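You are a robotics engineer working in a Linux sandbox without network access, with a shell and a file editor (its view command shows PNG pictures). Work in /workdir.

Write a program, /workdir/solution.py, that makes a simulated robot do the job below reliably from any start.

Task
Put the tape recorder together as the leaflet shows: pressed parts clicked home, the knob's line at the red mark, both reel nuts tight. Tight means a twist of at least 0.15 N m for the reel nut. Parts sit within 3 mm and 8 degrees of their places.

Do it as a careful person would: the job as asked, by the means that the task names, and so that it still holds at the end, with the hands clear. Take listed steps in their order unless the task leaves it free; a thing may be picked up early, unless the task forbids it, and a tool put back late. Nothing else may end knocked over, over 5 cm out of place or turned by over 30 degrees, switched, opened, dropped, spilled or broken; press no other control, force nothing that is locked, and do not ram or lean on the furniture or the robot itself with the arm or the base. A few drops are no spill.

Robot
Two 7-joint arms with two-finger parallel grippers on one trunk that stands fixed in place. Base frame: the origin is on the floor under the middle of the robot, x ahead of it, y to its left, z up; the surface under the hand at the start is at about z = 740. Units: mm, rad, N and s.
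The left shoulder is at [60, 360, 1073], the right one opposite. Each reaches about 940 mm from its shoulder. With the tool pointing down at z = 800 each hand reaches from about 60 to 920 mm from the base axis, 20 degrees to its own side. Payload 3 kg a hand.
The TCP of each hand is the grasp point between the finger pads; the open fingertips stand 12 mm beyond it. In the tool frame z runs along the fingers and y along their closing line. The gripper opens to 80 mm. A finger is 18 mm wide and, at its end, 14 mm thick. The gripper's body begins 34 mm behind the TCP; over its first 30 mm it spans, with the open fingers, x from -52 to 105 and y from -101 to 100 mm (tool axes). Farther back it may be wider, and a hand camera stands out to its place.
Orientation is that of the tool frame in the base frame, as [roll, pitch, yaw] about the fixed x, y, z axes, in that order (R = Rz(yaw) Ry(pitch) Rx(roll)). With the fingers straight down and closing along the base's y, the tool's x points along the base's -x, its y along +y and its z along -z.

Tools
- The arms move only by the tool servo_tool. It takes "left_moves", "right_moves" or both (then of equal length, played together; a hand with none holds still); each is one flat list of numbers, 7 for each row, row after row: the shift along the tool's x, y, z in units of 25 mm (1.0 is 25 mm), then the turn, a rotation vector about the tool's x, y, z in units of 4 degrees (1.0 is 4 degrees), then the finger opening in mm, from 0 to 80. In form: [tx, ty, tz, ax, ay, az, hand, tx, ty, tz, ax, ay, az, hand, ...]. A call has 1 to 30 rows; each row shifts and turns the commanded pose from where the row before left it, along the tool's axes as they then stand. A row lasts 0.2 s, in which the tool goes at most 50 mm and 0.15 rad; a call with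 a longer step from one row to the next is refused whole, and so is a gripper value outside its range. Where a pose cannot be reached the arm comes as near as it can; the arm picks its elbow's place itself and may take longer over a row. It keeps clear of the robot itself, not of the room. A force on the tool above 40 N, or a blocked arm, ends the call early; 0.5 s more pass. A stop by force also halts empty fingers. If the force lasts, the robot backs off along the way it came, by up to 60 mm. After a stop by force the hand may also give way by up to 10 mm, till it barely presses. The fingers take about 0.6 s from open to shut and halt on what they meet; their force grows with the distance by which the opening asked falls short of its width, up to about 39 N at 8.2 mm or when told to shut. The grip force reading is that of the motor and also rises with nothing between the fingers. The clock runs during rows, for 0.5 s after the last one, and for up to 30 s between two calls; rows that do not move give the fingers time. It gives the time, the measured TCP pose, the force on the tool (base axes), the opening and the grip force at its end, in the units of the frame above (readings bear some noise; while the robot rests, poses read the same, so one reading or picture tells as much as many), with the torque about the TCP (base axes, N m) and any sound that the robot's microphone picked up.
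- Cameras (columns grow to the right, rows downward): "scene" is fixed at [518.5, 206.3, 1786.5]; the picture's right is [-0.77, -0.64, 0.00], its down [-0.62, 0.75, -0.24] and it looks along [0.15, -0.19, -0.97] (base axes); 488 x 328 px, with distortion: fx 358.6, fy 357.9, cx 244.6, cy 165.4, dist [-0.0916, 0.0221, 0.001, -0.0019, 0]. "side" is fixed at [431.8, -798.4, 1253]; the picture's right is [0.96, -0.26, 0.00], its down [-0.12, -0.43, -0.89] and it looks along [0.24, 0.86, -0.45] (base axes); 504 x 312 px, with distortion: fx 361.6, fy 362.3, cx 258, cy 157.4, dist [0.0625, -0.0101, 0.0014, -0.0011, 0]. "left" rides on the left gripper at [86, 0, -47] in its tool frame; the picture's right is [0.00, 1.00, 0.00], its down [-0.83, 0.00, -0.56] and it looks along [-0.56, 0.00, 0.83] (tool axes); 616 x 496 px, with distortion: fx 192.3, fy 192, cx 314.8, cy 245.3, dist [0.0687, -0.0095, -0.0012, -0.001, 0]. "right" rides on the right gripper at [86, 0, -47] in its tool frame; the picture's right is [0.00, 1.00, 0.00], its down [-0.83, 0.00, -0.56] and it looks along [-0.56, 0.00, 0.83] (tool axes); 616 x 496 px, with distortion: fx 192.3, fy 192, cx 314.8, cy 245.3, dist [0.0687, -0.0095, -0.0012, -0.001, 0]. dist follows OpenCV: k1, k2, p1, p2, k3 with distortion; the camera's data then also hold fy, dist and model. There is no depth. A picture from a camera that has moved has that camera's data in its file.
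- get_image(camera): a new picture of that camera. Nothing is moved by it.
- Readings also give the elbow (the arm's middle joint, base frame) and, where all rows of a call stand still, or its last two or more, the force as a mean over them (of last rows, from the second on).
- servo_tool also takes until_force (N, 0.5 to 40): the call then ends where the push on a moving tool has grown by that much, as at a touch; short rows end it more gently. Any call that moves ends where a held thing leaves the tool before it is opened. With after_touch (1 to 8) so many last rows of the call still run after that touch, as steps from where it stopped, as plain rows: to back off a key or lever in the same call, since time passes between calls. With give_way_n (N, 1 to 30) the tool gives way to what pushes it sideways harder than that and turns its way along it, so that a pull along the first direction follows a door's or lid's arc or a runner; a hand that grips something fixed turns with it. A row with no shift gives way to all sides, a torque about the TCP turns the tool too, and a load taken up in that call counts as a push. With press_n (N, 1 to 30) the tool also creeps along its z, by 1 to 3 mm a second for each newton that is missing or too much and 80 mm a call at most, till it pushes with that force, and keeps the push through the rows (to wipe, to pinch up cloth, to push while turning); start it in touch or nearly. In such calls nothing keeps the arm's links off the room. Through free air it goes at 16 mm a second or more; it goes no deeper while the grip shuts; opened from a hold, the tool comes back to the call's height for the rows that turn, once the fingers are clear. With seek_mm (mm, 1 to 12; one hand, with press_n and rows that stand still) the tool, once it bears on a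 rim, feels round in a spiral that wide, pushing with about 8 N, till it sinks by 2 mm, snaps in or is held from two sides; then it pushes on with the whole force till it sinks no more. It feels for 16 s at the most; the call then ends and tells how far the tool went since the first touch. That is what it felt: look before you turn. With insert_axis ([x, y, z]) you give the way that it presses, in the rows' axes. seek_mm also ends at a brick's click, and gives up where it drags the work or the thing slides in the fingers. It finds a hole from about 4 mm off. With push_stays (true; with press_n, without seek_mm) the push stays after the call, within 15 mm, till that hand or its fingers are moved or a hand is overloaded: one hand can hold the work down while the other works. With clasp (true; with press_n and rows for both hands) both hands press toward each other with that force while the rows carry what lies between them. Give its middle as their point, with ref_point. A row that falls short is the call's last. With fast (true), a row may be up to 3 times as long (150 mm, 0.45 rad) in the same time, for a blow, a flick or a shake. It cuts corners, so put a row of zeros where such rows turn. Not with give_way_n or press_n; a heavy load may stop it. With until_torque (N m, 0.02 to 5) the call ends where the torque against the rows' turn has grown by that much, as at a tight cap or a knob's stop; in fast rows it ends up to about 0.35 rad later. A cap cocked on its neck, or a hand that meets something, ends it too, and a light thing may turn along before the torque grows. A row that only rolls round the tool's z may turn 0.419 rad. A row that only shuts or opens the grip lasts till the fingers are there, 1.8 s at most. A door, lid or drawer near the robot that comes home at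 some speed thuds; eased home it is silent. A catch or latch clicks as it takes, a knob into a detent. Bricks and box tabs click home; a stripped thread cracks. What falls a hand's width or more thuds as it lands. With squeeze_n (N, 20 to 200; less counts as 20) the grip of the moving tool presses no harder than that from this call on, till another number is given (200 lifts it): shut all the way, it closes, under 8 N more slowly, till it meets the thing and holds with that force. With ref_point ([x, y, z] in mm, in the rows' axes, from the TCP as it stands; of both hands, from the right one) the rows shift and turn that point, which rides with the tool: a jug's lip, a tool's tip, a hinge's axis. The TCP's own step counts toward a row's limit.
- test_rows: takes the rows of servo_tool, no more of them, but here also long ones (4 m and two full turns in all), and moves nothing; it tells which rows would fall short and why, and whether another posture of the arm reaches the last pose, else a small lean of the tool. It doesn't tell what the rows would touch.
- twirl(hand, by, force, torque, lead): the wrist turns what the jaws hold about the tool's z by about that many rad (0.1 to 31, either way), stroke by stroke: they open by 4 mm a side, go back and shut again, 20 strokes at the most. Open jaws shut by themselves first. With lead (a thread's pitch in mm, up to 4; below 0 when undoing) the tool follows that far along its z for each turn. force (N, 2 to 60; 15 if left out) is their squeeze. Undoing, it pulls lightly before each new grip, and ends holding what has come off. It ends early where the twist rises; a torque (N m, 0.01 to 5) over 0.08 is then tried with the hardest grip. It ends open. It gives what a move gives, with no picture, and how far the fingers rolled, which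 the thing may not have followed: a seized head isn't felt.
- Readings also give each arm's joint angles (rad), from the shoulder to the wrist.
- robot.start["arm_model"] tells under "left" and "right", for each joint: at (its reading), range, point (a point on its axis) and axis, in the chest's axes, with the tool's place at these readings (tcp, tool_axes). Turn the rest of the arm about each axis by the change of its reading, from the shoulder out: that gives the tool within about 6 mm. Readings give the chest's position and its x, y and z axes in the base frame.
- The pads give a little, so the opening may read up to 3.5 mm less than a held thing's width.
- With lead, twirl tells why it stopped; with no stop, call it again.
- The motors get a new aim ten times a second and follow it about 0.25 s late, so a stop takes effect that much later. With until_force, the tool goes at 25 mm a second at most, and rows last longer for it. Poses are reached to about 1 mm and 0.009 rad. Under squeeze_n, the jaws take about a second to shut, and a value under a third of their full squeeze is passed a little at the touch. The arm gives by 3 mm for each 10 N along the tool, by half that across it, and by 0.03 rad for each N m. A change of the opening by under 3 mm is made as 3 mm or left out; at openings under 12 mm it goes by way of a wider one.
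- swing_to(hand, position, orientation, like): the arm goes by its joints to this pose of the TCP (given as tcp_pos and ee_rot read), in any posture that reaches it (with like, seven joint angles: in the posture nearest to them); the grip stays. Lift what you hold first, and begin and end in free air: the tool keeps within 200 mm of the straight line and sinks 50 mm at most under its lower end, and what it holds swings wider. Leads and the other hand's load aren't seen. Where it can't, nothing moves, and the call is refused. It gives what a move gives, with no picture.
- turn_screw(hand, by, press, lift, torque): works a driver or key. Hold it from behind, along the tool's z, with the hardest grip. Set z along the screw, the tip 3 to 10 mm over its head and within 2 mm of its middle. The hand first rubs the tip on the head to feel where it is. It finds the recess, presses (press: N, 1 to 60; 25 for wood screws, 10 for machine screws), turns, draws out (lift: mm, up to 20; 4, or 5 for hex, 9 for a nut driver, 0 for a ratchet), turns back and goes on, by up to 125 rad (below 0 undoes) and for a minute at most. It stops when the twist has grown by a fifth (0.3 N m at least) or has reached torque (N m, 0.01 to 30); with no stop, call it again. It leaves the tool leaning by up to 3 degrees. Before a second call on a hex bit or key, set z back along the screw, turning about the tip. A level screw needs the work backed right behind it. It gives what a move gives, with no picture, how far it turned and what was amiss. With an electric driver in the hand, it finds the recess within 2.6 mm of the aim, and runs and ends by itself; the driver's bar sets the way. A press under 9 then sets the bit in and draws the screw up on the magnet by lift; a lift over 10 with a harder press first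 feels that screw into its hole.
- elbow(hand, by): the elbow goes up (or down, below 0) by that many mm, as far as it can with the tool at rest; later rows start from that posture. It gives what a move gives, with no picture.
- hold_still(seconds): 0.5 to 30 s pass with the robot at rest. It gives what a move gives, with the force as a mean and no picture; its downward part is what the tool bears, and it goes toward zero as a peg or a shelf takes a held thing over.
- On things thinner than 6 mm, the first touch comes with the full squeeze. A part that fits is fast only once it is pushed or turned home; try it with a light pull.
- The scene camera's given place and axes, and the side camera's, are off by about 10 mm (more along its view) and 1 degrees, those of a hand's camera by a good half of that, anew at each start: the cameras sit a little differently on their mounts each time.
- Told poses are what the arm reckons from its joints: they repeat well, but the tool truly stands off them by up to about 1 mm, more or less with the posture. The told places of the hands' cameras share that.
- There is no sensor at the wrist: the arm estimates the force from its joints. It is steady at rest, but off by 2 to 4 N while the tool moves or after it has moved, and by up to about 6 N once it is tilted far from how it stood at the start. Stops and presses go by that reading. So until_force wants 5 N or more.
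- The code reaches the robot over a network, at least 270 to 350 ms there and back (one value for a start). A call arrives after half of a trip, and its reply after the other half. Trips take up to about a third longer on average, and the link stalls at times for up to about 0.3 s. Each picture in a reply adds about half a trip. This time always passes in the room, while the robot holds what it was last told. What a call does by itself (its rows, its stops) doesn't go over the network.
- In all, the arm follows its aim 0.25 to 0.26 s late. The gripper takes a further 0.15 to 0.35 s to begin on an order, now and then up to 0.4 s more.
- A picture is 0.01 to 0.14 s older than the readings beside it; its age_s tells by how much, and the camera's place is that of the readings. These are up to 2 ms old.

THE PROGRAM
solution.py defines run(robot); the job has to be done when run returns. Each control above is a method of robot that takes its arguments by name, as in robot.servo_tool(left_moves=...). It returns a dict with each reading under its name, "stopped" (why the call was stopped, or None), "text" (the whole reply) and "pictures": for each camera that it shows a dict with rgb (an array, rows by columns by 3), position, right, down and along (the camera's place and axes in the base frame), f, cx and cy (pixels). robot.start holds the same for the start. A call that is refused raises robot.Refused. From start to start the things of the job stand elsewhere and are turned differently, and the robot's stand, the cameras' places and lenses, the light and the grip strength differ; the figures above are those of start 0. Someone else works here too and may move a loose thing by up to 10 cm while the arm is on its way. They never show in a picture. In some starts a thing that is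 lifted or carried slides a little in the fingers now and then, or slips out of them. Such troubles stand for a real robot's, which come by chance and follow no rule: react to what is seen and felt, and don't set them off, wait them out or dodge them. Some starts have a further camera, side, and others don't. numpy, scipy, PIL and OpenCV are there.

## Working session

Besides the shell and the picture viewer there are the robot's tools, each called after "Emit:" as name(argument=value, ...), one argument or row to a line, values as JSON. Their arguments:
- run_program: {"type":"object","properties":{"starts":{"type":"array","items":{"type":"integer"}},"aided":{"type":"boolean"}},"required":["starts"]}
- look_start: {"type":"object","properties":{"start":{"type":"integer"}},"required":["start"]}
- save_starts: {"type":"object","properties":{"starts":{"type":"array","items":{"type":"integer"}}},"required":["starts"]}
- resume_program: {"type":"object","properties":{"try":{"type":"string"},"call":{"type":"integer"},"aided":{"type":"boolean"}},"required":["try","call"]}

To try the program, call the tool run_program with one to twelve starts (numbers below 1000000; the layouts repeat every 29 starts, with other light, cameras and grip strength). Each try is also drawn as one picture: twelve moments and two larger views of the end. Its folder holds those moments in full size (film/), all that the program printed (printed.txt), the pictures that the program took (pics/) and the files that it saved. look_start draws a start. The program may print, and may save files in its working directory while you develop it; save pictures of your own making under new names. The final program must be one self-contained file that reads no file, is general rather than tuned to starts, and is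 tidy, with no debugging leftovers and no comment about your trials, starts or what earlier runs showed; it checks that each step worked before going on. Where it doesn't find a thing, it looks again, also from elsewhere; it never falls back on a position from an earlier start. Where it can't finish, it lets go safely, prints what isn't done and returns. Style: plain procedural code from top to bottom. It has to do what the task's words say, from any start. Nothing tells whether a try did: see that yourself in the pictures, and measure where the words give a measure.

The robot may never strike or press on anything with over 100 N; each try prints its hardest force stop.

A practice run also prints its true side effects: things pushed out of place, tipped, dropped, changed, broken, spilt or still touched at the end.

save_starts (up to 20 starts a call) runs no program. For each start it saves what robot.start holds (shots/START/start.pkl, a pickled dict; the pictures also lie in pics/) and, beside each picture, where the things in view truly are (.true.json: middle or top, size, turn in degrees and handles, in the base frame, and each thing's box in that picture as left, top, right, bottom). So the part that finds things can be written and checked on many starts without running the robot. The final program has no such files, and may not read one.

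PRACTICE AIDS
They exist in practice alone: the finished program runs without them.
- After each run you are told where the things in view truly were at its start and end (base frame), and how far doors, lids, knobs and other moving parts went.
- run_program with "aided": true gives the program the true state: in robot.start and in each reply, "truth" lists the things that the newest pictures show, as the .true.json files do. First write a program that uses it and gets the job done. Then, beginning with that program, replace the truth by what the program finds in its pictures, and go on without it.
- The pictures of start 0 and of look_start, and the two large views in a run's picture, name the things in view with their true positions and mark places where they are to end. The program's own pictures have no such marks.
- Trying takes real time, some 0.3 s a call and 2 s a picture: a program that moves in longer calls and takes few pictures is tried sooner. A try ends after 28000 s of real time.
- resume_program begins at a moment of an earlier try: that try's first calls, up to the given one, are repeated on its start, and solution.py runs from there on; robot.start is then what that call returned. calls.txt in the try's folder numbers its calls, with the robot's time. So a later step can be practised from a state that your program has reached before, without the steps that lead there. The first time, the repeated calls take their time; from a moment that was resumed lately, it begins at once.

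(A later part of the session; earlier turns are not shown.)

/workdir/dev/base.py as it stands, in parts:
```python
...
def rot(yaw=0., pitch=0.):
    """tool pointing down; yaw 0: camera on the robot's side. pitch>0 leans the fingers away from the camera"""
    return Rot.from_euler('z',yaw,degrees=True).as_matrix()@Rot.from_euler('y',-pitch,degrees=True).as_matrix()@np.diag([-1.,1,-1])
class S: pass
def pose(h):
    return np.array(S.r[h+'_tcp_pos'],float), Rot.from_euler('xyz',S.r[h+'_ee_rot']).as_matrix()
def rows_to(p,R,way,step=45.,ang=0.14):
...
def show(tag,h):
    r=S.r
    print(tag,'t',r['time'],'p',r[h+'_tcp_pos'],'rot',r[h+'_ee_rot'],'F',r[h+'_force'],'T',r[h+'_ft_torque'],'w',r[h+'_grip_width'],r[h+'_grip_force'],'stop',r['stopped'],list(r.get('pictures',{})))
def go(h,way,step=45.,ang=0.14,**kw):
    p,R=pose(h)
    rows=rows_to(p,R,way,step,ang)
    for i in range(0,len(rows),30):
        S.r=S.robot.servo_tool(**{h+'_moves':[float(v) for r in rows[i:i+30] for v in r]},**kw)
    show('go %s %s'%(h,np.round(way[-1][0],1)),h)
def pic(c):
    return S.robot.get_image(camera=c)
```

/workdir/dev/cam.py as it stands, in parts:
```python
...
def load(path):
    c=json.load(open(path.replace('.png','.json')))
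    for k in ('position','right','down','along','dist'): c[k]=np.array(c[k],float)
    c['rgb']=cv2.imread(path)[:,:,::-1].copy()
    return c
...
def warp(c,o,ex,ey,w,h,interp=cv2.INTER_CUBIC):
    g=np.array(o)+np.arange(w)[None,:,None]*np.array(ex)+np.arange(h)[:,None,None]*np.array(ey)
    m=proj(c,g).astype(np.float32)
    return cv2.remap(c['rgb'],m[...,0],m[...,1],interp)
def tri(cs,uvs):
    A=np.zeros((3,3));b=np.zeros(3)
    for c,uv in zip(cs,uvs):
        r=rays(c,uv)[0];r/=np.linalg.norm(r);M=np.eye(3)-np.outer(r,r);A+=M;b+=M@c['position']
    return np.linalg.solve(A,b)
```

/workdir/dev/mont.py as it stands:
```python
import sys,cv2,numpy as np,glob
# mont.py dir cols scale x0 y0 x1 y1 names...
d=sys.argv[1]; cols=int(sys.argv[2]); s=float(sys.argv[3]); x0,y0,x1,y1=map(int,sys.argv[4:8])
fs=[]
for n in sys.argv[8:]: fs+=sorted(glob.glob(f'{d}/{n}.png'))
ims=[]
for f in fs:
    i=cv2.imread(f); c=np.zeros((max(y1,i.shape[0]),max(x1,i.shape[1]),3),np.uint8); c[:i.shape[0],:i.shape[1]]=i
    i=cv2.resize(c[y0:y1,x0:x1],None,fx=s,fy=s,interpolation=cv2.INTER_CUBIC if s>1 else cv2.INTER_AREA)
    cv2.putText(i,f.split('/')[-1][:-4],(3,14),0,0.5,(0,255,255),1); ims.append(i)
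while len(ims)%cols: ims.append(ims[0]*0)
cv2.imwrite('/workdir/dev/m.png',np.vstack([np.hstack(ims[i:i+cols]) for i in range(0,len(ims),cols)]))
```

View /workdir/dev/m.png

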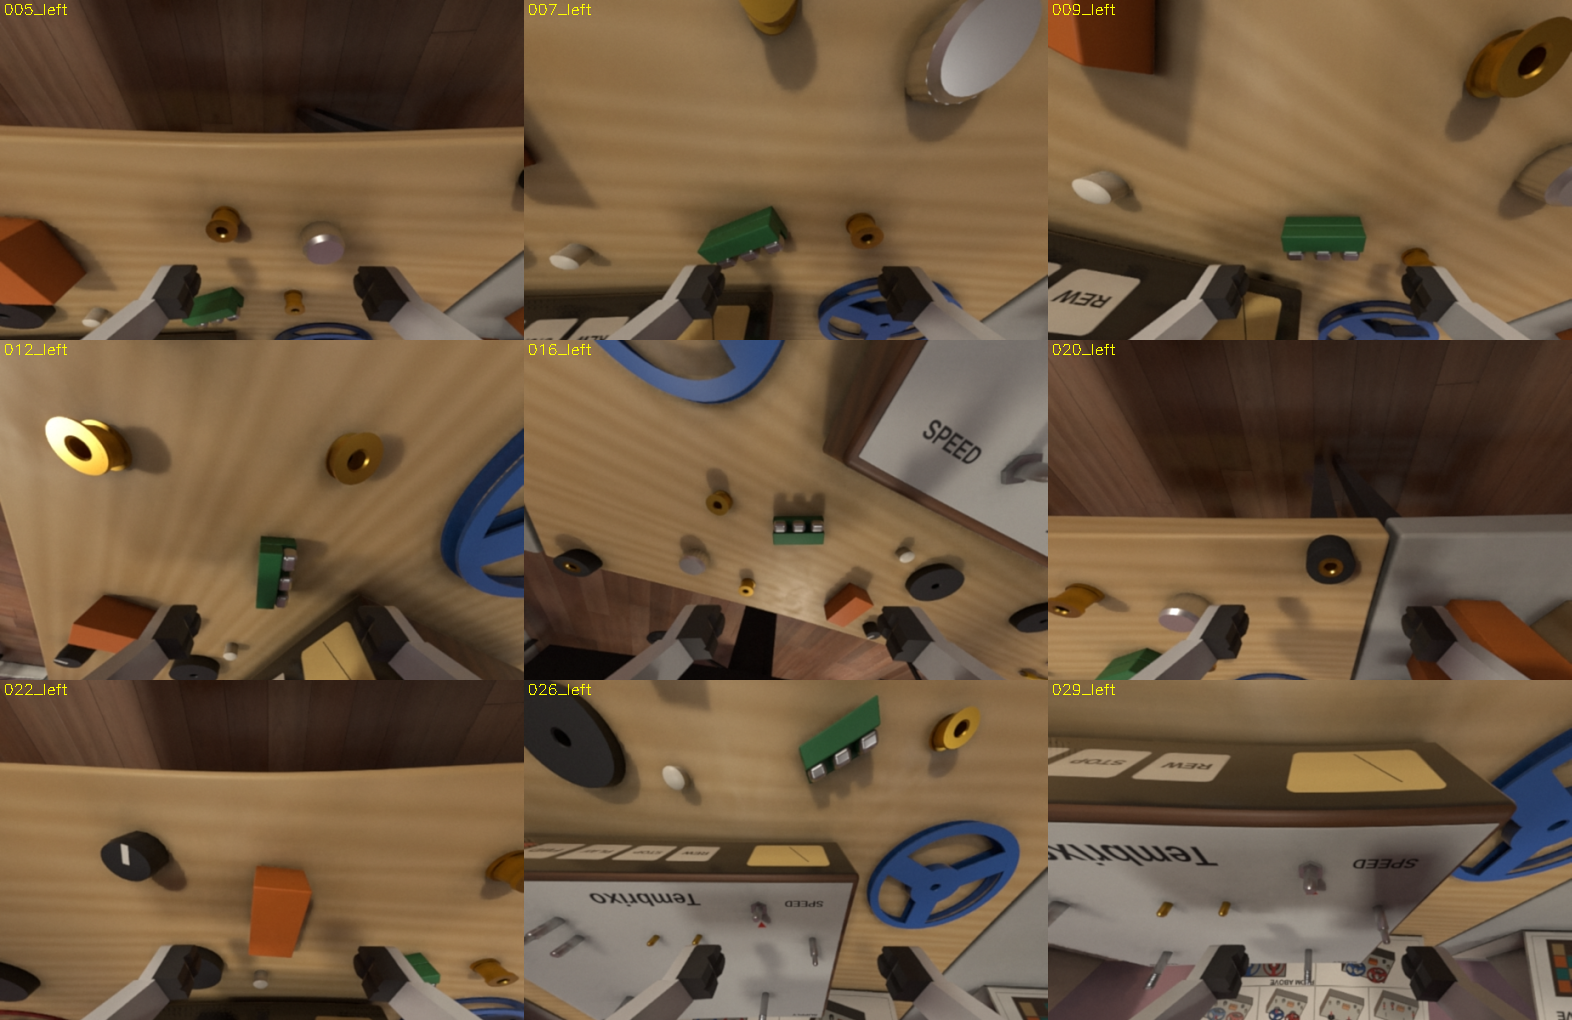

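```bash
cd /workdir/dev; python3 mont.py ../runs/004_start0/pics 3 0.85 0 0 616 400 '03*' '04*' '05*' '06*'
```

```text
(no output)
```

View /workdir/dev/m.png

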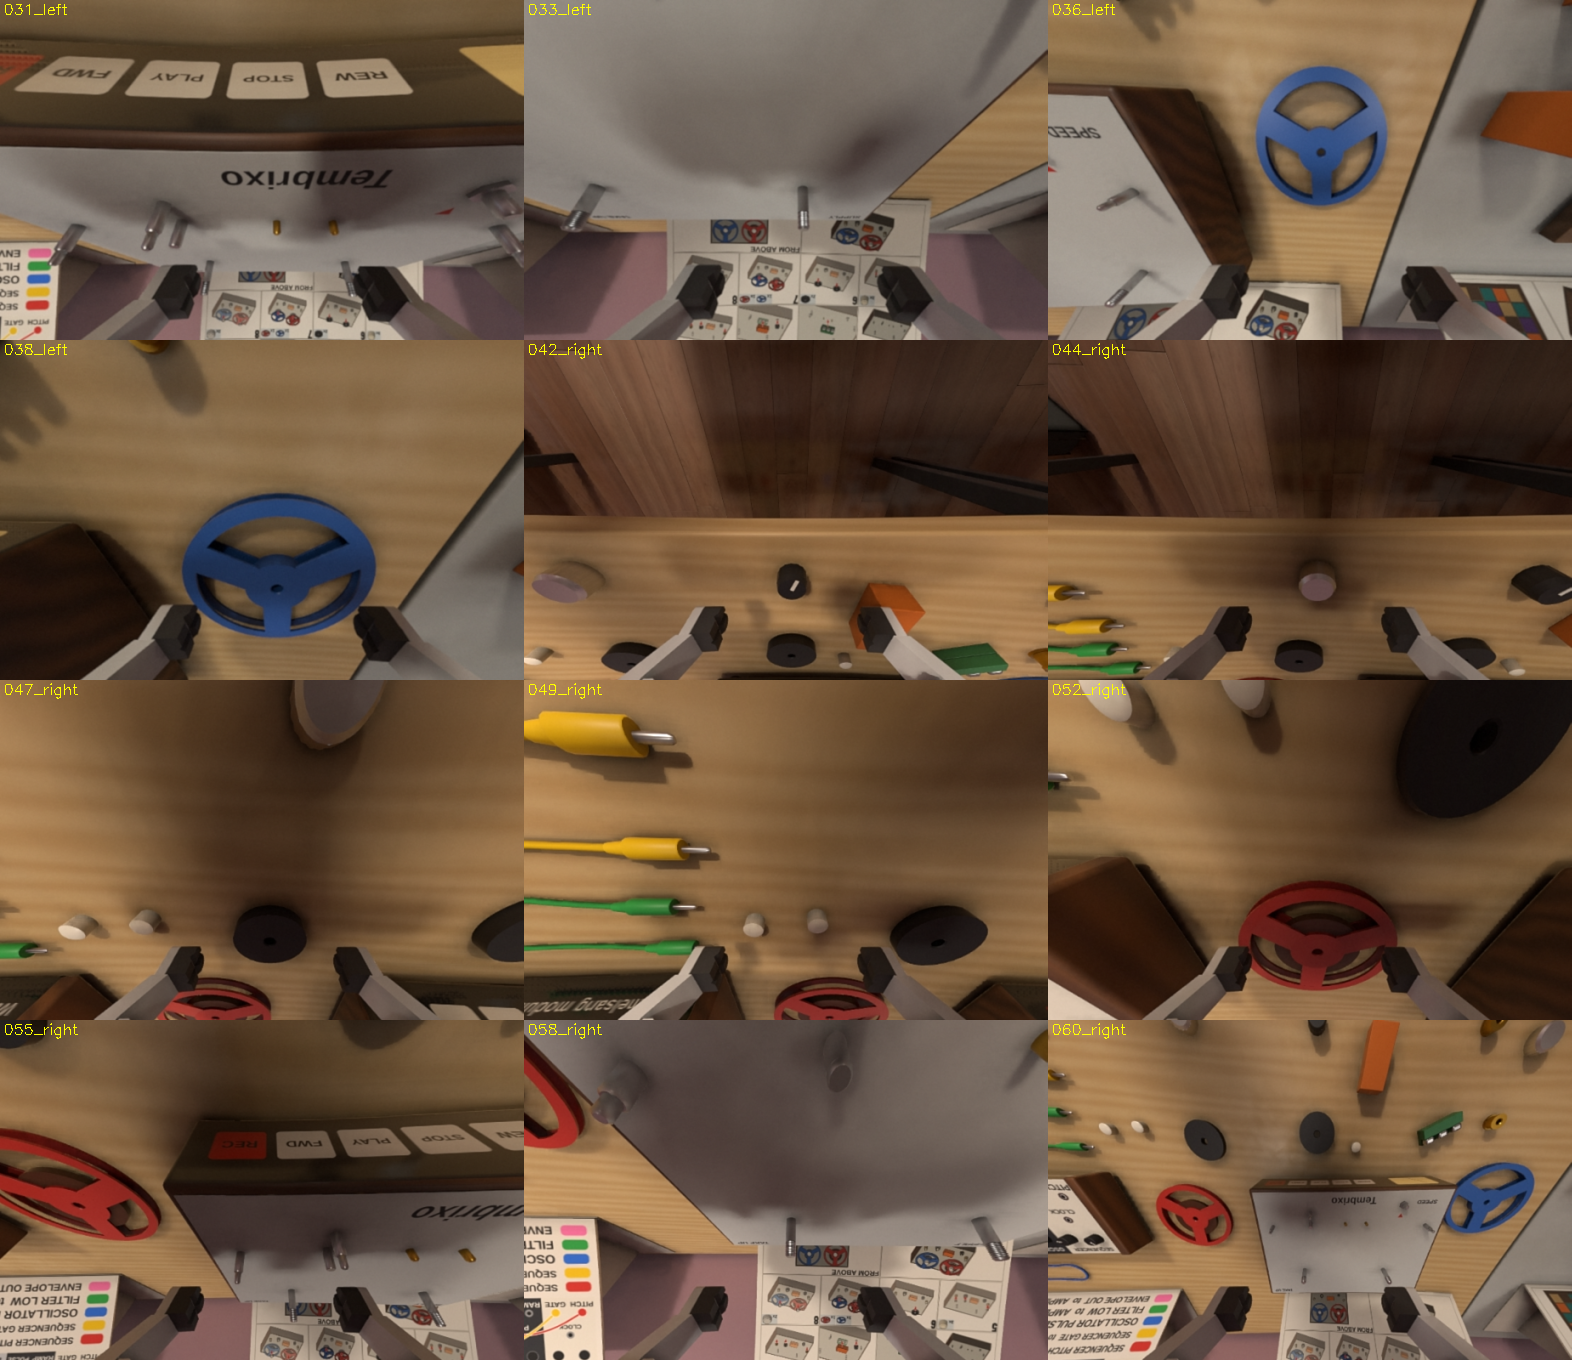

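```bash
cd /workdir/dev; cat > crops.py <<'E'
import sys,cv2,numpy as np
# crops.py dir cols size(out px) name:x:y:half[:gamma] ...
d=sys.argv[1]; cols=int(sys.argv[2]); S=int(sys.argv[3]); ims=[]
for a in sys.argv[4:]:
    t=a.split(':'); i=cv2.imread(f'{d}/{t[0]}.png'); x,y,h=map(float,t[1:4]); g=float(t[4]) if len(t)>4 else 1.
    s=S/(2*h); M=np.array([[s,0,S/2-s*x],[0,s,S/2-s*y]])
    o=cv2.warpAffine(i,M,(S,S),flags=cv2.INTER_CUBIC)
    o=(255*(o/255.)**g).astype(np.uint8)
    cv2.putText(o,a,(3,14),0,0.45,(0,255,255),1); ims.append(o)
while len(ims)%cols: ims.append(ims[0]*0)
cv2.imwrite('/workdir/dev/m.png',np.vstack([np.hstack(ims[i:i+cols]) for i in range(0,len(ims),cols)]))
E
python3 crops.py ../runs/004_start0/pics 4 390 029_left:310:235:30:.7 029_left:392:287:30:.7 029_left:172:270:50:.7 031_left:195:265:40:.7 031_left:575:240:50:.7 033_left:328:243:35:.7 033_left:72:243:40:.7 026_left:278:275:25:.7 026_left:372:45:60:.7 016_left:323:222:40:.7 036_left:85:235:35:.7 058_right:110:85:55:.6
```

```text
(no output)
```

View /workdir/dev/m.png

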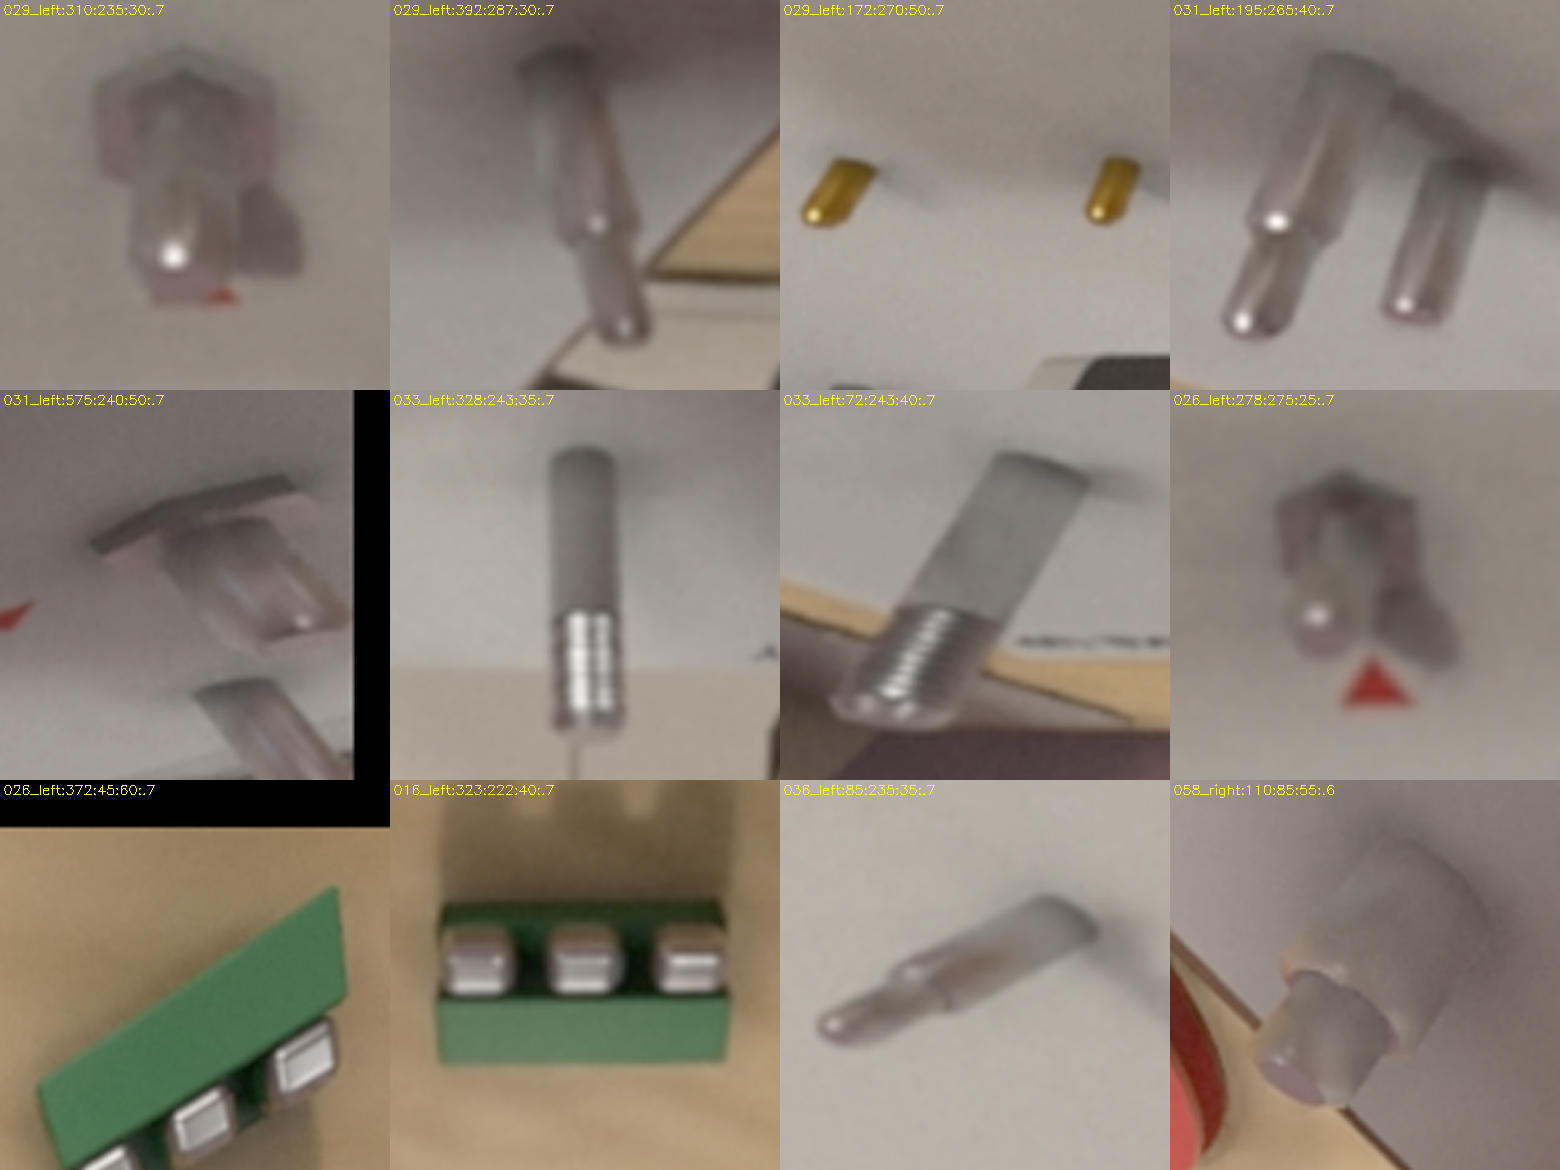

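```bash
cd /workdir/dev; python3 -c "
from cam import *
import glob
P='../runs/004_start0/pics/'
L=lambda n: load(P+n+'.png')
a,b,c,d=L('026_left'),L('029_left'),L('031_left'),L('036_left')
print('pin L base',tri([a,b,c],[[204,303],[209,265],[391,262]]))
print('corner',tri([a,b,d],[[385,233],[546,170],[150,115]]))
e,f=L('055_right'),L('060_right')
print('corner R',tri([e,f],[[205,208],[243,203]]))
sz=set()
for s in range(29):
    for fn in glob.glob(f'../shots/{s}/pics/*.true.json'):
        for t in json.load(open(fn))['things']: sz.add((t['name'],tuple(t['size']),tuple(t['foot_top_z']),tuple(sorted(t.keys()))))
for x in sorted(sz): print(x)
ims=[]
for s in range(29):
    c=load(f'../shots/{s}/pics/000_scene.png')
    t=[t for fn in glob.glob(f'../shots/{s}/pics/*.true.json') for t in json.load(open(fn))['things'] if t['name']=='tape recorder'][0]
    a=np.radians(t['yaw']);ex=np.array([np.cos(a),np.sin(a),0]);ey=np.array([np.sin(a),-np.cos(a),0])
    o=np.array(t['centre'][:2]+[804.])-ex*160-ey*125
    i=warp(c,o,ex*1.25,ey*1.25,256,200); i=(i*(150/np.median(i[80:120,100:160]))).clip(0,255).astype(np.uint8).copy()
    cv2.putText(i,str(s),(3,14),0,0.5,(255,255,0),1); ims.append(i)
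ims.append(ims[0]*0)
cv2.imwrite('m.png',np.vstack([np.hstack(ims[i:i+6]) for i in range(0,30,6)])[:,:,::-1])
"
```

```text
pin L base [798.84948304  37.19370425 816.82287112]
corner [753.42897889 163.72094766 800.6852708 ]
corner R [ 762.97302788 -130.50629622  815.79422831]
('empty reel', (126.0, 126.0, 12.0), (740.0, 751.0), ('box', 'centre', 'foot_top_z', 'name', 'size', 'tilt', 'yaw'))
('full reel', (126.0, 126.0, 12.0), (740.0, 751.0), ('box', 'centre', 'foot_top_z', 'name', 'size', 'tilt', 'yaw'))
('guide roller', (18.0, 17.0, 14.0), (740.0, 754.0), ('box', 'centre', 'foot_top_z', 'name', 'size', 'tilt', 'yaw'))
('guide roller', (18.0, 17.0, 14.0), (740.0, 754.0), ('centre', 'foot_top_z', 'name', 'size', 'tilt', 'yaw'))
('head block', (48.0, 22.0, 19.0), (740.0, 759.0), ('box', 'centre', 'foot_top_z', 'name', 'size', 'tilt', 'yaw'))
('head block', (48.0, 22.0, 19.0), (740.0, 759.0), ('centre', 'foot_top_z', 'name', 'size', 'tilt', 'yaw'))
('head cover', (55.0, 29.0, 24.0), (740.0, 764.0), ('box', 'centre', 'foot_top_z', 'name', 'size', 'tilt', 'yaw'))
('head cover', (55.0, 29.0, 24.0), (740.0, 764.0), ('centre', 'foot_top_z', 'name', 'size', 'tilt', 'yaw'))
('pinch roller', (28.0, 28.0, 14.0), (740.0, 754.0), ('box', 'centre', 'foot_top_z', 'name', 'size', 'tilt', 'yaw'))
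('pinch roller', (28.0, 28.0, 14.0), (740.0, 754.0), ('centre', 'foot_top_z', 'name', 'size', 'tilt', 'yaw'))
('reel nut', (26.0, 26.0, 16.0), (740.0, 756.0), ('box', 'centre', 'foot_top_z', 'name', 'size', 'tilt', 'yaw'))
('reel nut', (26.0, 26.0, 16.0), (740.0, 756.0), ('centre', 'foot_top_z', 'name', 'size', 'tilt', 'yaw'))
('reel platter', (54.0, 54.0, 10.0), (740.0, 750.0), ('box', 'centre', 'foot_top_z', 'name', 'size', 'tilt', 'yaw'))
('reel platter', (54.0, 54.0, 10.0), (740.0, 750.0), ('centre', 'foot_top_z', 'name', 'size', 'tilt', 'yaw'))
('roller cap', (14.0, 14.0, 12.0), (740.0, 751.0), ('box', 'centre', 'foot_top_z', 'name', 'size', 'tilt', 'yaw'))
('roller cap', (14.0, 14.0, 12.0), (740.0, 751.0), ('centre', 'foot_top_z', 'name', 'size', 'tilt', 'yaw'))
('speed knob', (22.0, 22.0, 16.0), (740.0, 756.0), ('box', 'centre', 'foot_top_z', 'name', 'size', 'tilt', 'yaw'))
('tape recorder', (290.0, 220.0, 104.0), (740.0, 844.0), ('box', 'centre', 'foot_top_z', 'name', 'size', 'tilt', 'yaw'))
```

View /workdir/dev/m.png

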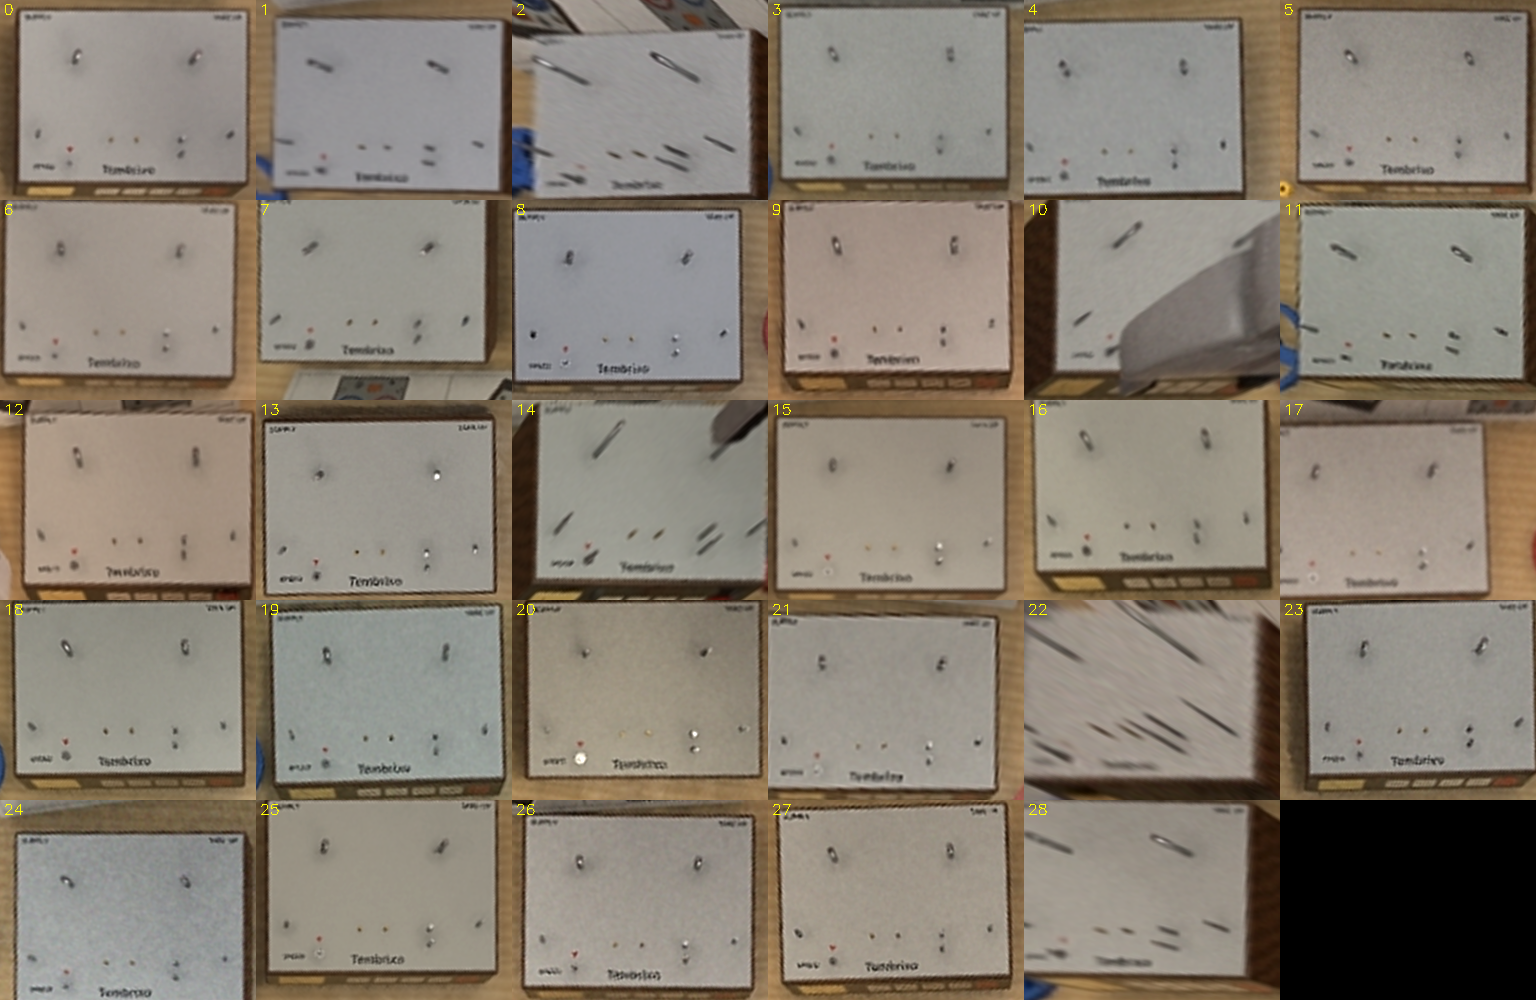

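```bash
cd /workdir; cat >> dev/base.py <<'E'
def go2(wl,wr,step=45.,**kw):
    a=rows_to(*pose('left'),wl,step); b=rows_to(*pose('right'),wr,step)
    while len(a)<len(b): a.append([0]*6+[a[-1][6]])
    while len(b)<len(a): b.append([0]*6+[b[-1][6]])
    for i in range(0,len(a),30):
        S.r=S.robot.servo_tool(left_moves=[float(v) for r in a[i:i+30] for v in r],right_moves=[float(v) for r in b[i:i+30] for v in r],**kw)
    show('go2','left');show('   ','right')
def grip(h,g,**kw):
    S.r=S.robot.servo_tool(**{h+'_moves':[0,0,0,0,0,0,g]},**kw); show('grip',h)
L='left';Rr='right'
def look(h,p,R,g=80):
    go(h,[(p,R,g)]); pic(h)
E
cat dev/base.py > solution.py; cat >> solution.py <<'E'
def run(robot):
    S.robot=robot; S.r=robot.start
    go2([([620,130,1000],rot(0),80)],[([620,-250,960],rot(0),80)])
    go(Rr,[([620,-130,1000],rot(90,56),80)]); pic(Rr); pic('side')
    go(L,[([620,130,1000],rot(-90),80)]); pic(Rr); pic('side')
    go(L,[([620,130,1000],rot(90),80)]); pic(Rr); pic('side')
    go(L,[([620,130,1000],rot(0),20)]); pic(Rr);
    go(Rr,[([620,-250,1000],rot(0),80)])
    go2([([818,125,870],rot(-15,15),30)],[([818,-115,870],rot(15,15),30)]); pic(L);pic(Rr)
    go2([([818,125,822],rot(-15,15),30)],[([818,-115,822],rot(15,15),30)]); pic(L);pic(Rr)
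    print(S.r['text'])
    S.r=robot.servo_tool(left_moves=[0,0,0,0,0,0,0],right_moves=[0,0,0,0,0,0,0]); show('g',L);show('g',Rr); pic(L);pic(Rr)
    for x in (808,798,778,758):
        go2([([x,125,822],rot(-15,15),0)],[([x,-115,822],rot(15,15),0)],step=5)
    print(S.r['text'])
    pic('scene')
    S.r=robot.servo_tool(left_moves=[0,0,0,0,0,0,30],right_moves=[0,0,0,0,0,0,30])
    go2([([758,125,900],rot(-15,15),30)],[([758,-115,900],rot(15,15),30)])
E
```

```text
(no output)
```

Emit:
run_program(
  starts=[0],
  aided=true,
)

```text
start 0: the program ran to its end; ended at 45 s after 33 calls; force stops 0; side effects: none; picture: runs/005_start0/film.png
truly, at the start (base frame, mm): tape recorder middle [866.0, 5.0, 792.0], turned -90.0 degrees; reel platter middle [691.0, -43.0, 745.0], turned -36.0 degrees; full reel middle [833.0, -277.0, 746.0], turned -97.0 degrees; guide roller middle [685.0, 209.0, 747.0], turned 65.0 degrees; reel platter middle [703.0, -215.0, 745.0], turned -100.0 degrees; empty reel middle [804.0, 255.0, 746.0], turned -88.0 degrees; guide roller middle [591.0, 158.0, 747.0], turned -150.0 degrees; pinch roller middle [558.0, 324.0, 747.0], turned -41.0 degrees; reel nut middle [607.0, 220.0, 748.0], turned 66.0 degrees; reel nut middle [581.0, -195.0, 748.0], turned 108.0 degrees; roller cap middle [687.0, -301.0, 746.0], turned -9.0 degrees; roller cap middle [691.0, -346.0, 746.0], turned 77.0 degrees; roller cap middle [710.0, 18.0, 746.0], turned 180.0 degrees; head block middle [691.0, 136.0, 749.0], turned 115.0 degrees; head cover middle [618.0, 30.0, 752.0], turned -6.0 degrees; speed knob middle [582.0, -42.0, 748.0], turned 68.0 degrees
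truly, at the end (base frame, mm): tape recorder middle [866.0, 5.0, 792.0], turned -90.0 degrees; reel platter middle [691.0, -43.0, 745.0], turned -36.0 degrees; full reel middle [833.0, -277.0, 746.0], turned -97.0 degrees; guide roller middle [685.0, 209.0, 747.0], turned 65.0 degrees; reel platter middle [703.0, -215.0, 745.0], turned -100.0 degrees; empty reel middle [804.0, 255.0, 746.0], turned -88.0 degrees; guide roller middle [591.0, 158.0, 747.0], turned -150.0 degrees; pinch roller middle [558.0, 324.0, 747.0], turned -41.0 degrees; reel nut middle [607.0, 220.0, 748.0], turned 66.0 degrees; reel nut middle [581.0, -195.0, 748.0], turned 108.0 degrees; roller cap middle [687.0, -301.0, 746.0], turned -9.0 degrees; roller cap middle [691.0, -346.0, 746.0], turned 77.0 degrees; roller cap middle [710.0, 18.0, 746.0], turned 180.0 degrees; head block middle [691.0, 136.0, 749.0], turned 115.0 degrees; head cover middle [618.0, 30.0, 752.0], turned -6.0 degrees; speed knob middle [582.0, -42.0, 748.0], turned 68.0 degrees
 t 31.2 p [620.3, 130.5, 1000.1] rot [3.138, -0.003, -1.633] F [0.7, -0.3, 0.4] T [-0.04, -0.06, 0.15] w 0.0 30.6 stop None []
g t 31.2 p [676.4, -211.5, 955.5] rot [3.137, 0.079, -3.07] F [0.3, 0.0, 2.2] T [-0.12, 0.1, 0.03] w 0.0 27.5 stop None []
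go2 t 34.7 p [620.2, 130.4, 1000.2] rot [3.138, -0.003, -1.633] F [0.5, -0.7, 0.3] T [0.01, -0.06, 0.16] w 0.0 30.7 stop None []
    t 34.7 p [682.6, -206.7, 947.8] rot [3.136, 0.077, -3.061] F [2.0, 0.7, 1.5] T [-0.03, 0.31, 0.13] w 0.0 27.8 stop None []
go2 t 36.9 p [620.2, 130.4, 1000.1] rot [3.138, -0.003, -1.633] F [0.4, -0.6, 0.3] T [-0.01, -0.11, 0.1] w 0.0 30.1 stop None []
    t 36.9 p [688.7, -203.0, 941.2] rot [3.14, 0.091, -3.053] F [0.8, 0.7, 2.0] T [-0.09, 0.3, 0.12] w 0.0 28.0 stop None []
go2 t 39.0 p [620.2, 130.4, 1000.2] rot [3.138, -0.003, -1.633] F [-0.1, -0.6, 0.4] T [-0.02, -0.16, 0.11] w 0.0 29.8 stop None []
    t 39.0 p [692.9, -197.9, 933.8] rot [3.135, 0.098, -3.044] F [-0.5, 0.0, 1.4] T [-0.08, 0.01, -0.01] w 0.0 27.8 stop None []
go2 t 41.2 p [620.2, 130.4, 1000.2] rot [3.138, -0.003, -1.633] F [-0.1, -0.7, 0.7] T [0.01, -0.2, 0.07] w 0.0 30.3 stop None []
    t 41.2 p [697.1, -193.3, 927.2] rot [3.136, 0.11, -3.026] F [-0.3, 0.8, 0.8] T [-0.06, 0.08, -0.04] w 0.0 27.9 stop None []
time: 41.2
left_tcp_pos: [620.2, 130.4, 1000.2]
left_ee_rot: [3.138, -0.003, -1.633]
left_force: [-0.1, -0.7, 0.7]
left_ft_torque: [0.01, -0.2, 0.07]
left_grip_width: 0.0
left_grip_force: 30.3
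left_joint angles: [-0.695, 1.632, 1.897, 1.829, -1.541, 1.901, -3.644]
left_elbow: [354.0, 503.0, 1079.9]
left hand out of reach, approached as far as the arm can: row 1 (row 1: joint 7 at its end (1 is at the shoulder); short by 5.0 mm and 0.035 rad)
right_tcp_pos: [697.1, -193.3, 927.2]
right_ee_rot: [3.136, 0.11, -3.026]
right_force: [-0.3, 0.8, 0.8]
right_ft_torque: [-0.06, 0.08, -0.04]
right_grip_width: 0.0
right_grip_force: 27.9
right_joint angles: [0.14, 0.447, 0.126, 1.871, -0.098, 0.721, 0.206]
right_elbow: [267.0, -320.0, 1322.1]
left joints allow a turn about the tool's z of: [0.0, -5.76]
right joints allow a turn about the tool's z of: [2.443, -4.363]
chest position: [0.1, -0.0, 1072.9]
chest axes: [[1.0, 0.0, 0.0], [0.0, 1.0, 0.0], [0.0, 0.0, 1.0]]
go2 t 44.4 p [619.0, 129.9, 999.6] rot [-3.138, -0.003, -1.632] F [-0.5, -0.5, 0.9] T [0.18, -0.41, 0.03] w 30.0 0.0 stop None []
    t 44.4 p [717.6, -166.8, 917.6] rot [3.133, 0.157, -2.981] F [0.3, 1.5, 0.5] T [-0.21, 0.12, 0.12] w 30.0 0.1 stop None []
```

```bash
cd /workdir/dev; head -12 ../runs/005_start0/printed.txt | cut -c1-200; ls ../runs/005_start0/pics/*.png | xargs -n1 basename | tr '\n' ' '; python3 mont.py ../runs/005_start0/pics 3 0.85 0 0 616 400 '00[1-9]*' '01*'
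```

```text
go2 t 1.5 p [620.4, 129.8, 999.6] rot [3.138, -0.004, -3.142] F [-0.7, -1.5, 1.5] T [-0.03, -0.42, 0.16] w 80.1 0.1 stop None []
    t 1.5 p [619.9, -249.9, 960.4] rot [3.14, 0.0, -3.142] F [1.1, 0.5, 2.6] T [-0.06, 0.35, 0.0] w 80.1 0.0 stop None []
go right [ 620 -130 1000] t 5.0 p [619.9, -129.8, 1000.3] rot [-3.14, 0.976, -1.569] F [1.0, 1.5, 0.3] T [-0.1, 0.16, -0.09] w 80.1 0.1 stop None []
go left [ 620  130 1000] t 9.3 p [620.0, 129.7, 999.6] rot [3.141, -0.004, 1.567] F [0.9, -1.7, 0.5] T [0.19, -0.09, -0.05] w 80.1 0.1 stop None []
go left [ 620  130 1000] t 15.9 p [620.5, 129.6, 1001.5] rot [-3.14, -0.005, -1.568] F [0.7, -1.5, 0.6] T [0.34, -0.15, -0.01] w 80.1 0.1 stop None []
go left [ 620  130 1000] t 19.0 p [619.9, 130.3, 999.9] rot [3.138, -0.003, -1.633] F [0.5, -1.6, -0.2] T [0.07, -0.17, -0.01] w 19.6 0.0 stop None []
go right [ 620 -250 1000] t 23.2 p [620.4, -250.1, 1000.0] rot [-3.14, 0.003, 3.138] F [-0.8, 0.9, 0.6] T [-0.18, 0.08, -0.11] w 80.1 0.0 stop None []
go2 t 24.8 p [620.0, 130.5, 1000.0] rot [3.138, -0.003, -1.632] F [0.4, -0.5, 0.5] T [0.02, -0.21, 0.12] w 29.7 0.1 stop None []
    t 24.8 p [647.9, -230.2, 980.9] rot [3.138, 0.035, -3.102] F [-0.3, -0.2, 0.7] T [0.05, 0.12, 0.12] w 30.2 0.1 stop None []
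go2 t 27.7 p [620.3, 130.4, 1000.1] rot [3.138, -0.003, -1.633] F [0.7, -0.3, 0.3] T [-0.03, -0.05, 0.16] w 29.7 0.1 stop None []
    t 27.7 p [676.4, -211.5, 955.5] rot [3.137, 0.079, -3.07] F [0.4, 0.0, 2.2] T [-0.13, 0.1, 0.02] w 30.2 0.1 stop None []
time: 27.7
000_left.png 000_right.png 000_scene.png 000_side.png 003_right.png 005_side.png 007_right.png 008_side.png 011_right.png 012_side.png 014_right.png 018_left.png 019_right.png 021_left.png 022_right.png 025_left.png 026_right.png 037_scene.png 
```

View /workdir/dev/m.png

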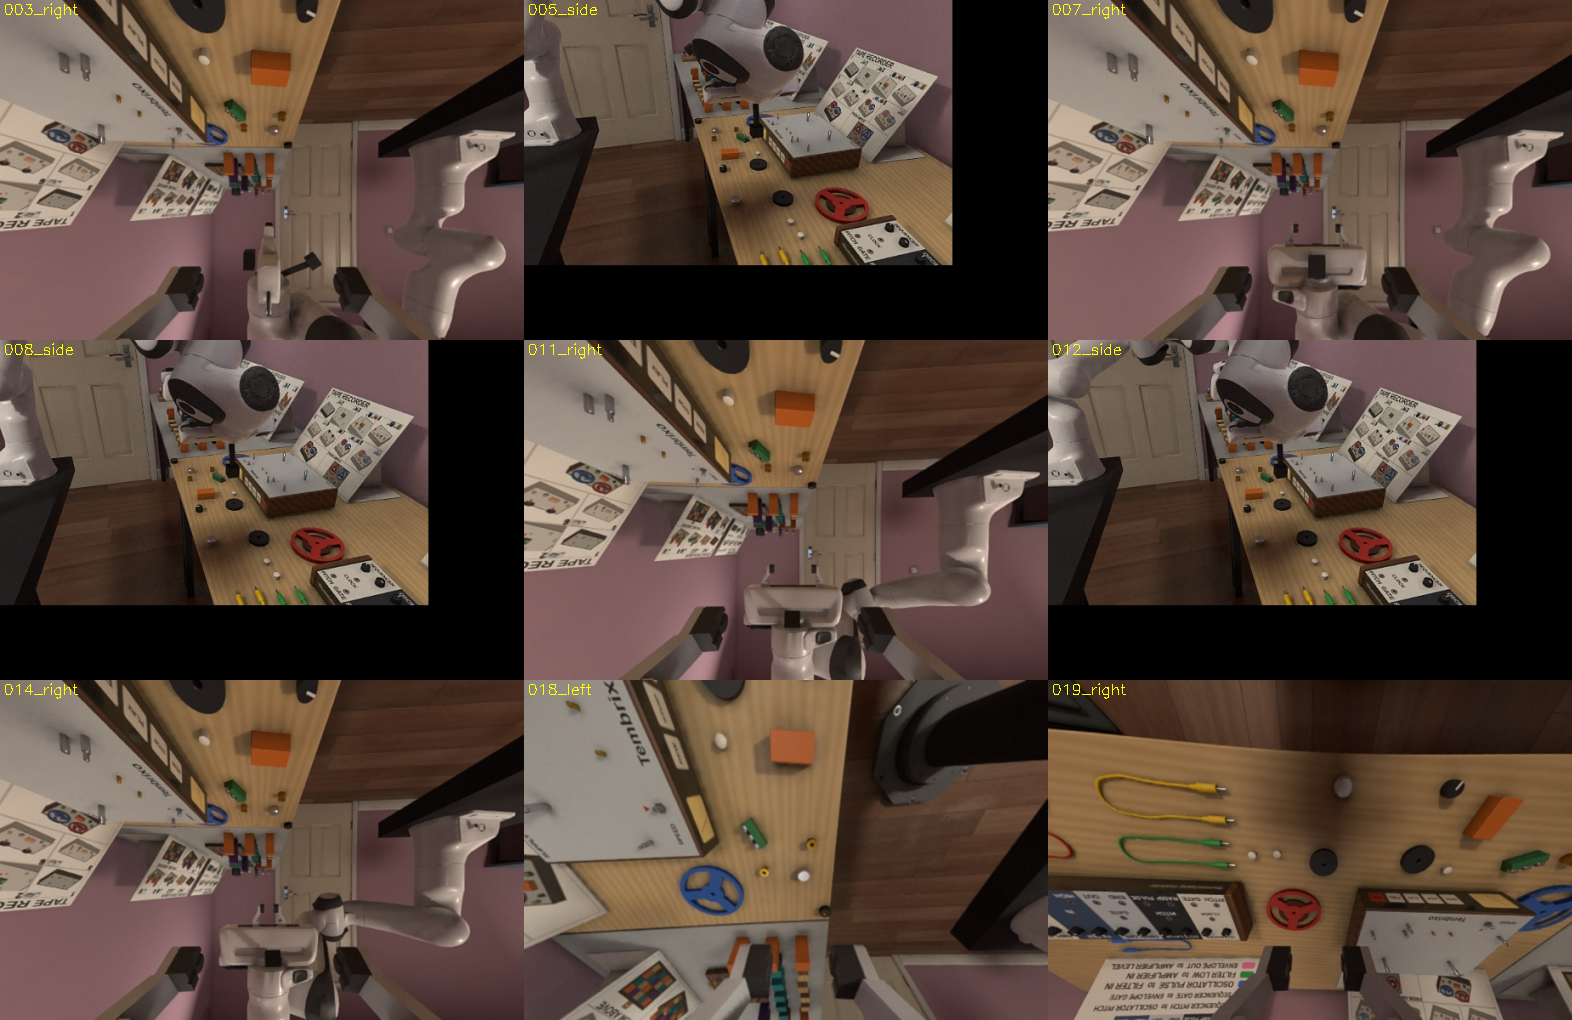

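```bash
cd /workdir/dev; python3 -c "
from cam import *
P='../runs/005_start0/pics/'
ims=[]
for n,y in (('003_right',130),('007_right',130-45),('011_right',130-86)):
    c=load(P+n+'.png'); s=0.5
    i=warp(c,[620-130,y,1000+200],[s,0,0],[0,0,-s],520,480)
    i=(255*(i/255.)**.7).astype(np.uint8).copy()
    for k in range(-120,130,20):
        cv2.line(i,(int((k+130)/s),0),(int((k+130)/s),480),(0,255,0) if k else (255,255,0),1) if k%40==0 else None
    for k in range(-20,200,20):
        cv2.line(i,(0,int((200-k)/s)),(520,int((200-k)/s)),(0,255,0) if k else (255,255,0),1) if k%40==0 else None
    ims.append(i)
cv2.imwrite('m.png',np.hstack(ims)[:,:,::-1])
"
```

```text
(no output)
```

View /workdir/dev/m.png

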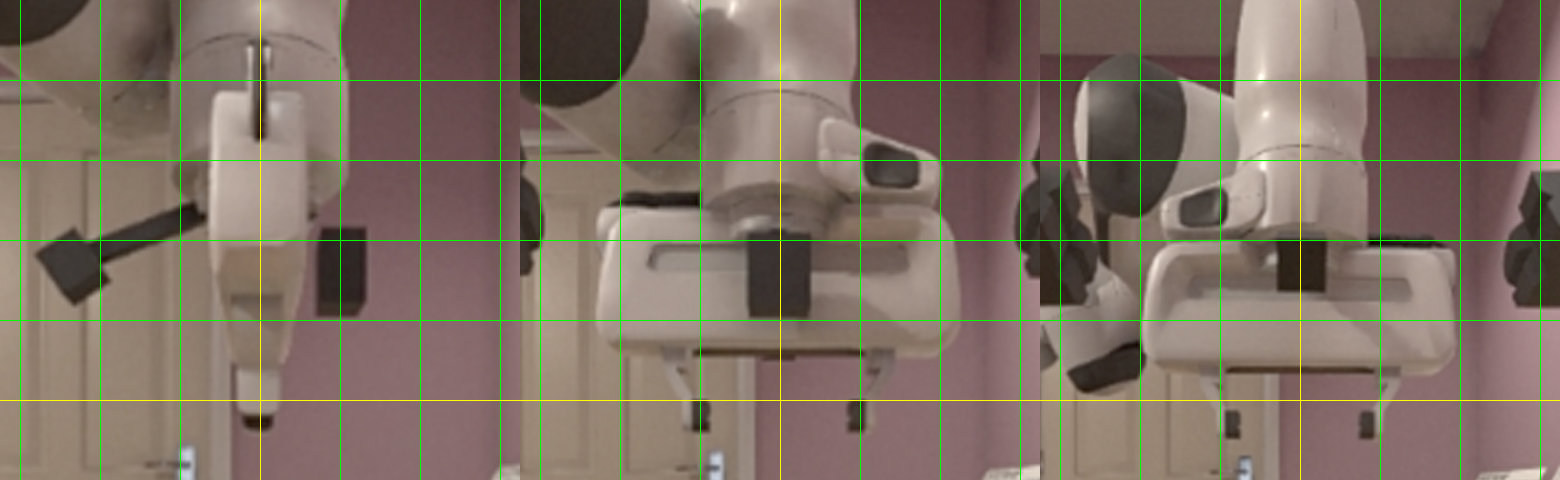

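```bash
cd /workdir; cat dev/base.py > solution.py; cat >> solution.py <<'E'
def raw(h,rows,**kw):
    S.r=S.robot.servo_tool(**{h+'_moves':[float(v) for r in rows for v in r]},**kw); show('raw %s'%np.round(np.sum(rows,0)[:6]*[25,25,25,4,4,4],2),h)
def run(robot):
    S.robot=robot; S.r=robot.start
    go2([([680,130,900],rot(0),80)],[([620,-250,960],rot(0),80)])
    for i in range(3): raw(L,[[0,0,0,0,0,0,80]])
    for d in (0.3,0.3,0.3,-0.3,-0.3,-0.3,1,1,-1,-1): raw(L,[[d/25,0,0,0,0,0,80]])
    for d in (0.5,0.5,0.5,-0.5,-0.5,-0.5,2,-2): raw(L,[[0,d/25,0,0,0,0,80]])
    for i in range(5): go(L,[([690,120,880],rot(0),80)])
    go2([([818,125,870],rot(-15,15),30)],[([818,-115,870],rot(15,15),30)]); pic(L);pic(Rr)
    go2([([818,125,822],rot(-15,15),30)],[([818,-115,822],rot(15,15),30)]); pic(L);pic(Rr)
    S.r=robot.servo_tool(left_moves=[0,0,0,0,0,0,0],right_moves=[0,0,0,0,0,0,0]); show('g',L);show('g',Rr); pic(L);pic(Rr)
    for x in (808,798,778,758):
        go2([([x,125,822],rot(-15,15),0)],[([x,-115,822],rot(15,15),0)],step=5)
    print(S.r['text'])
    pic('scene')
    S.r=robot.servo_tool(left_moves=[0,0,0,0,0,0,30],right_moves=[0,0,0,0,0,0,30])
    go2([([758,125,900],rot(-15,15),30)],[([758,-115,900],rot(15,15),30)])
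E
```

```text
(no output)
```

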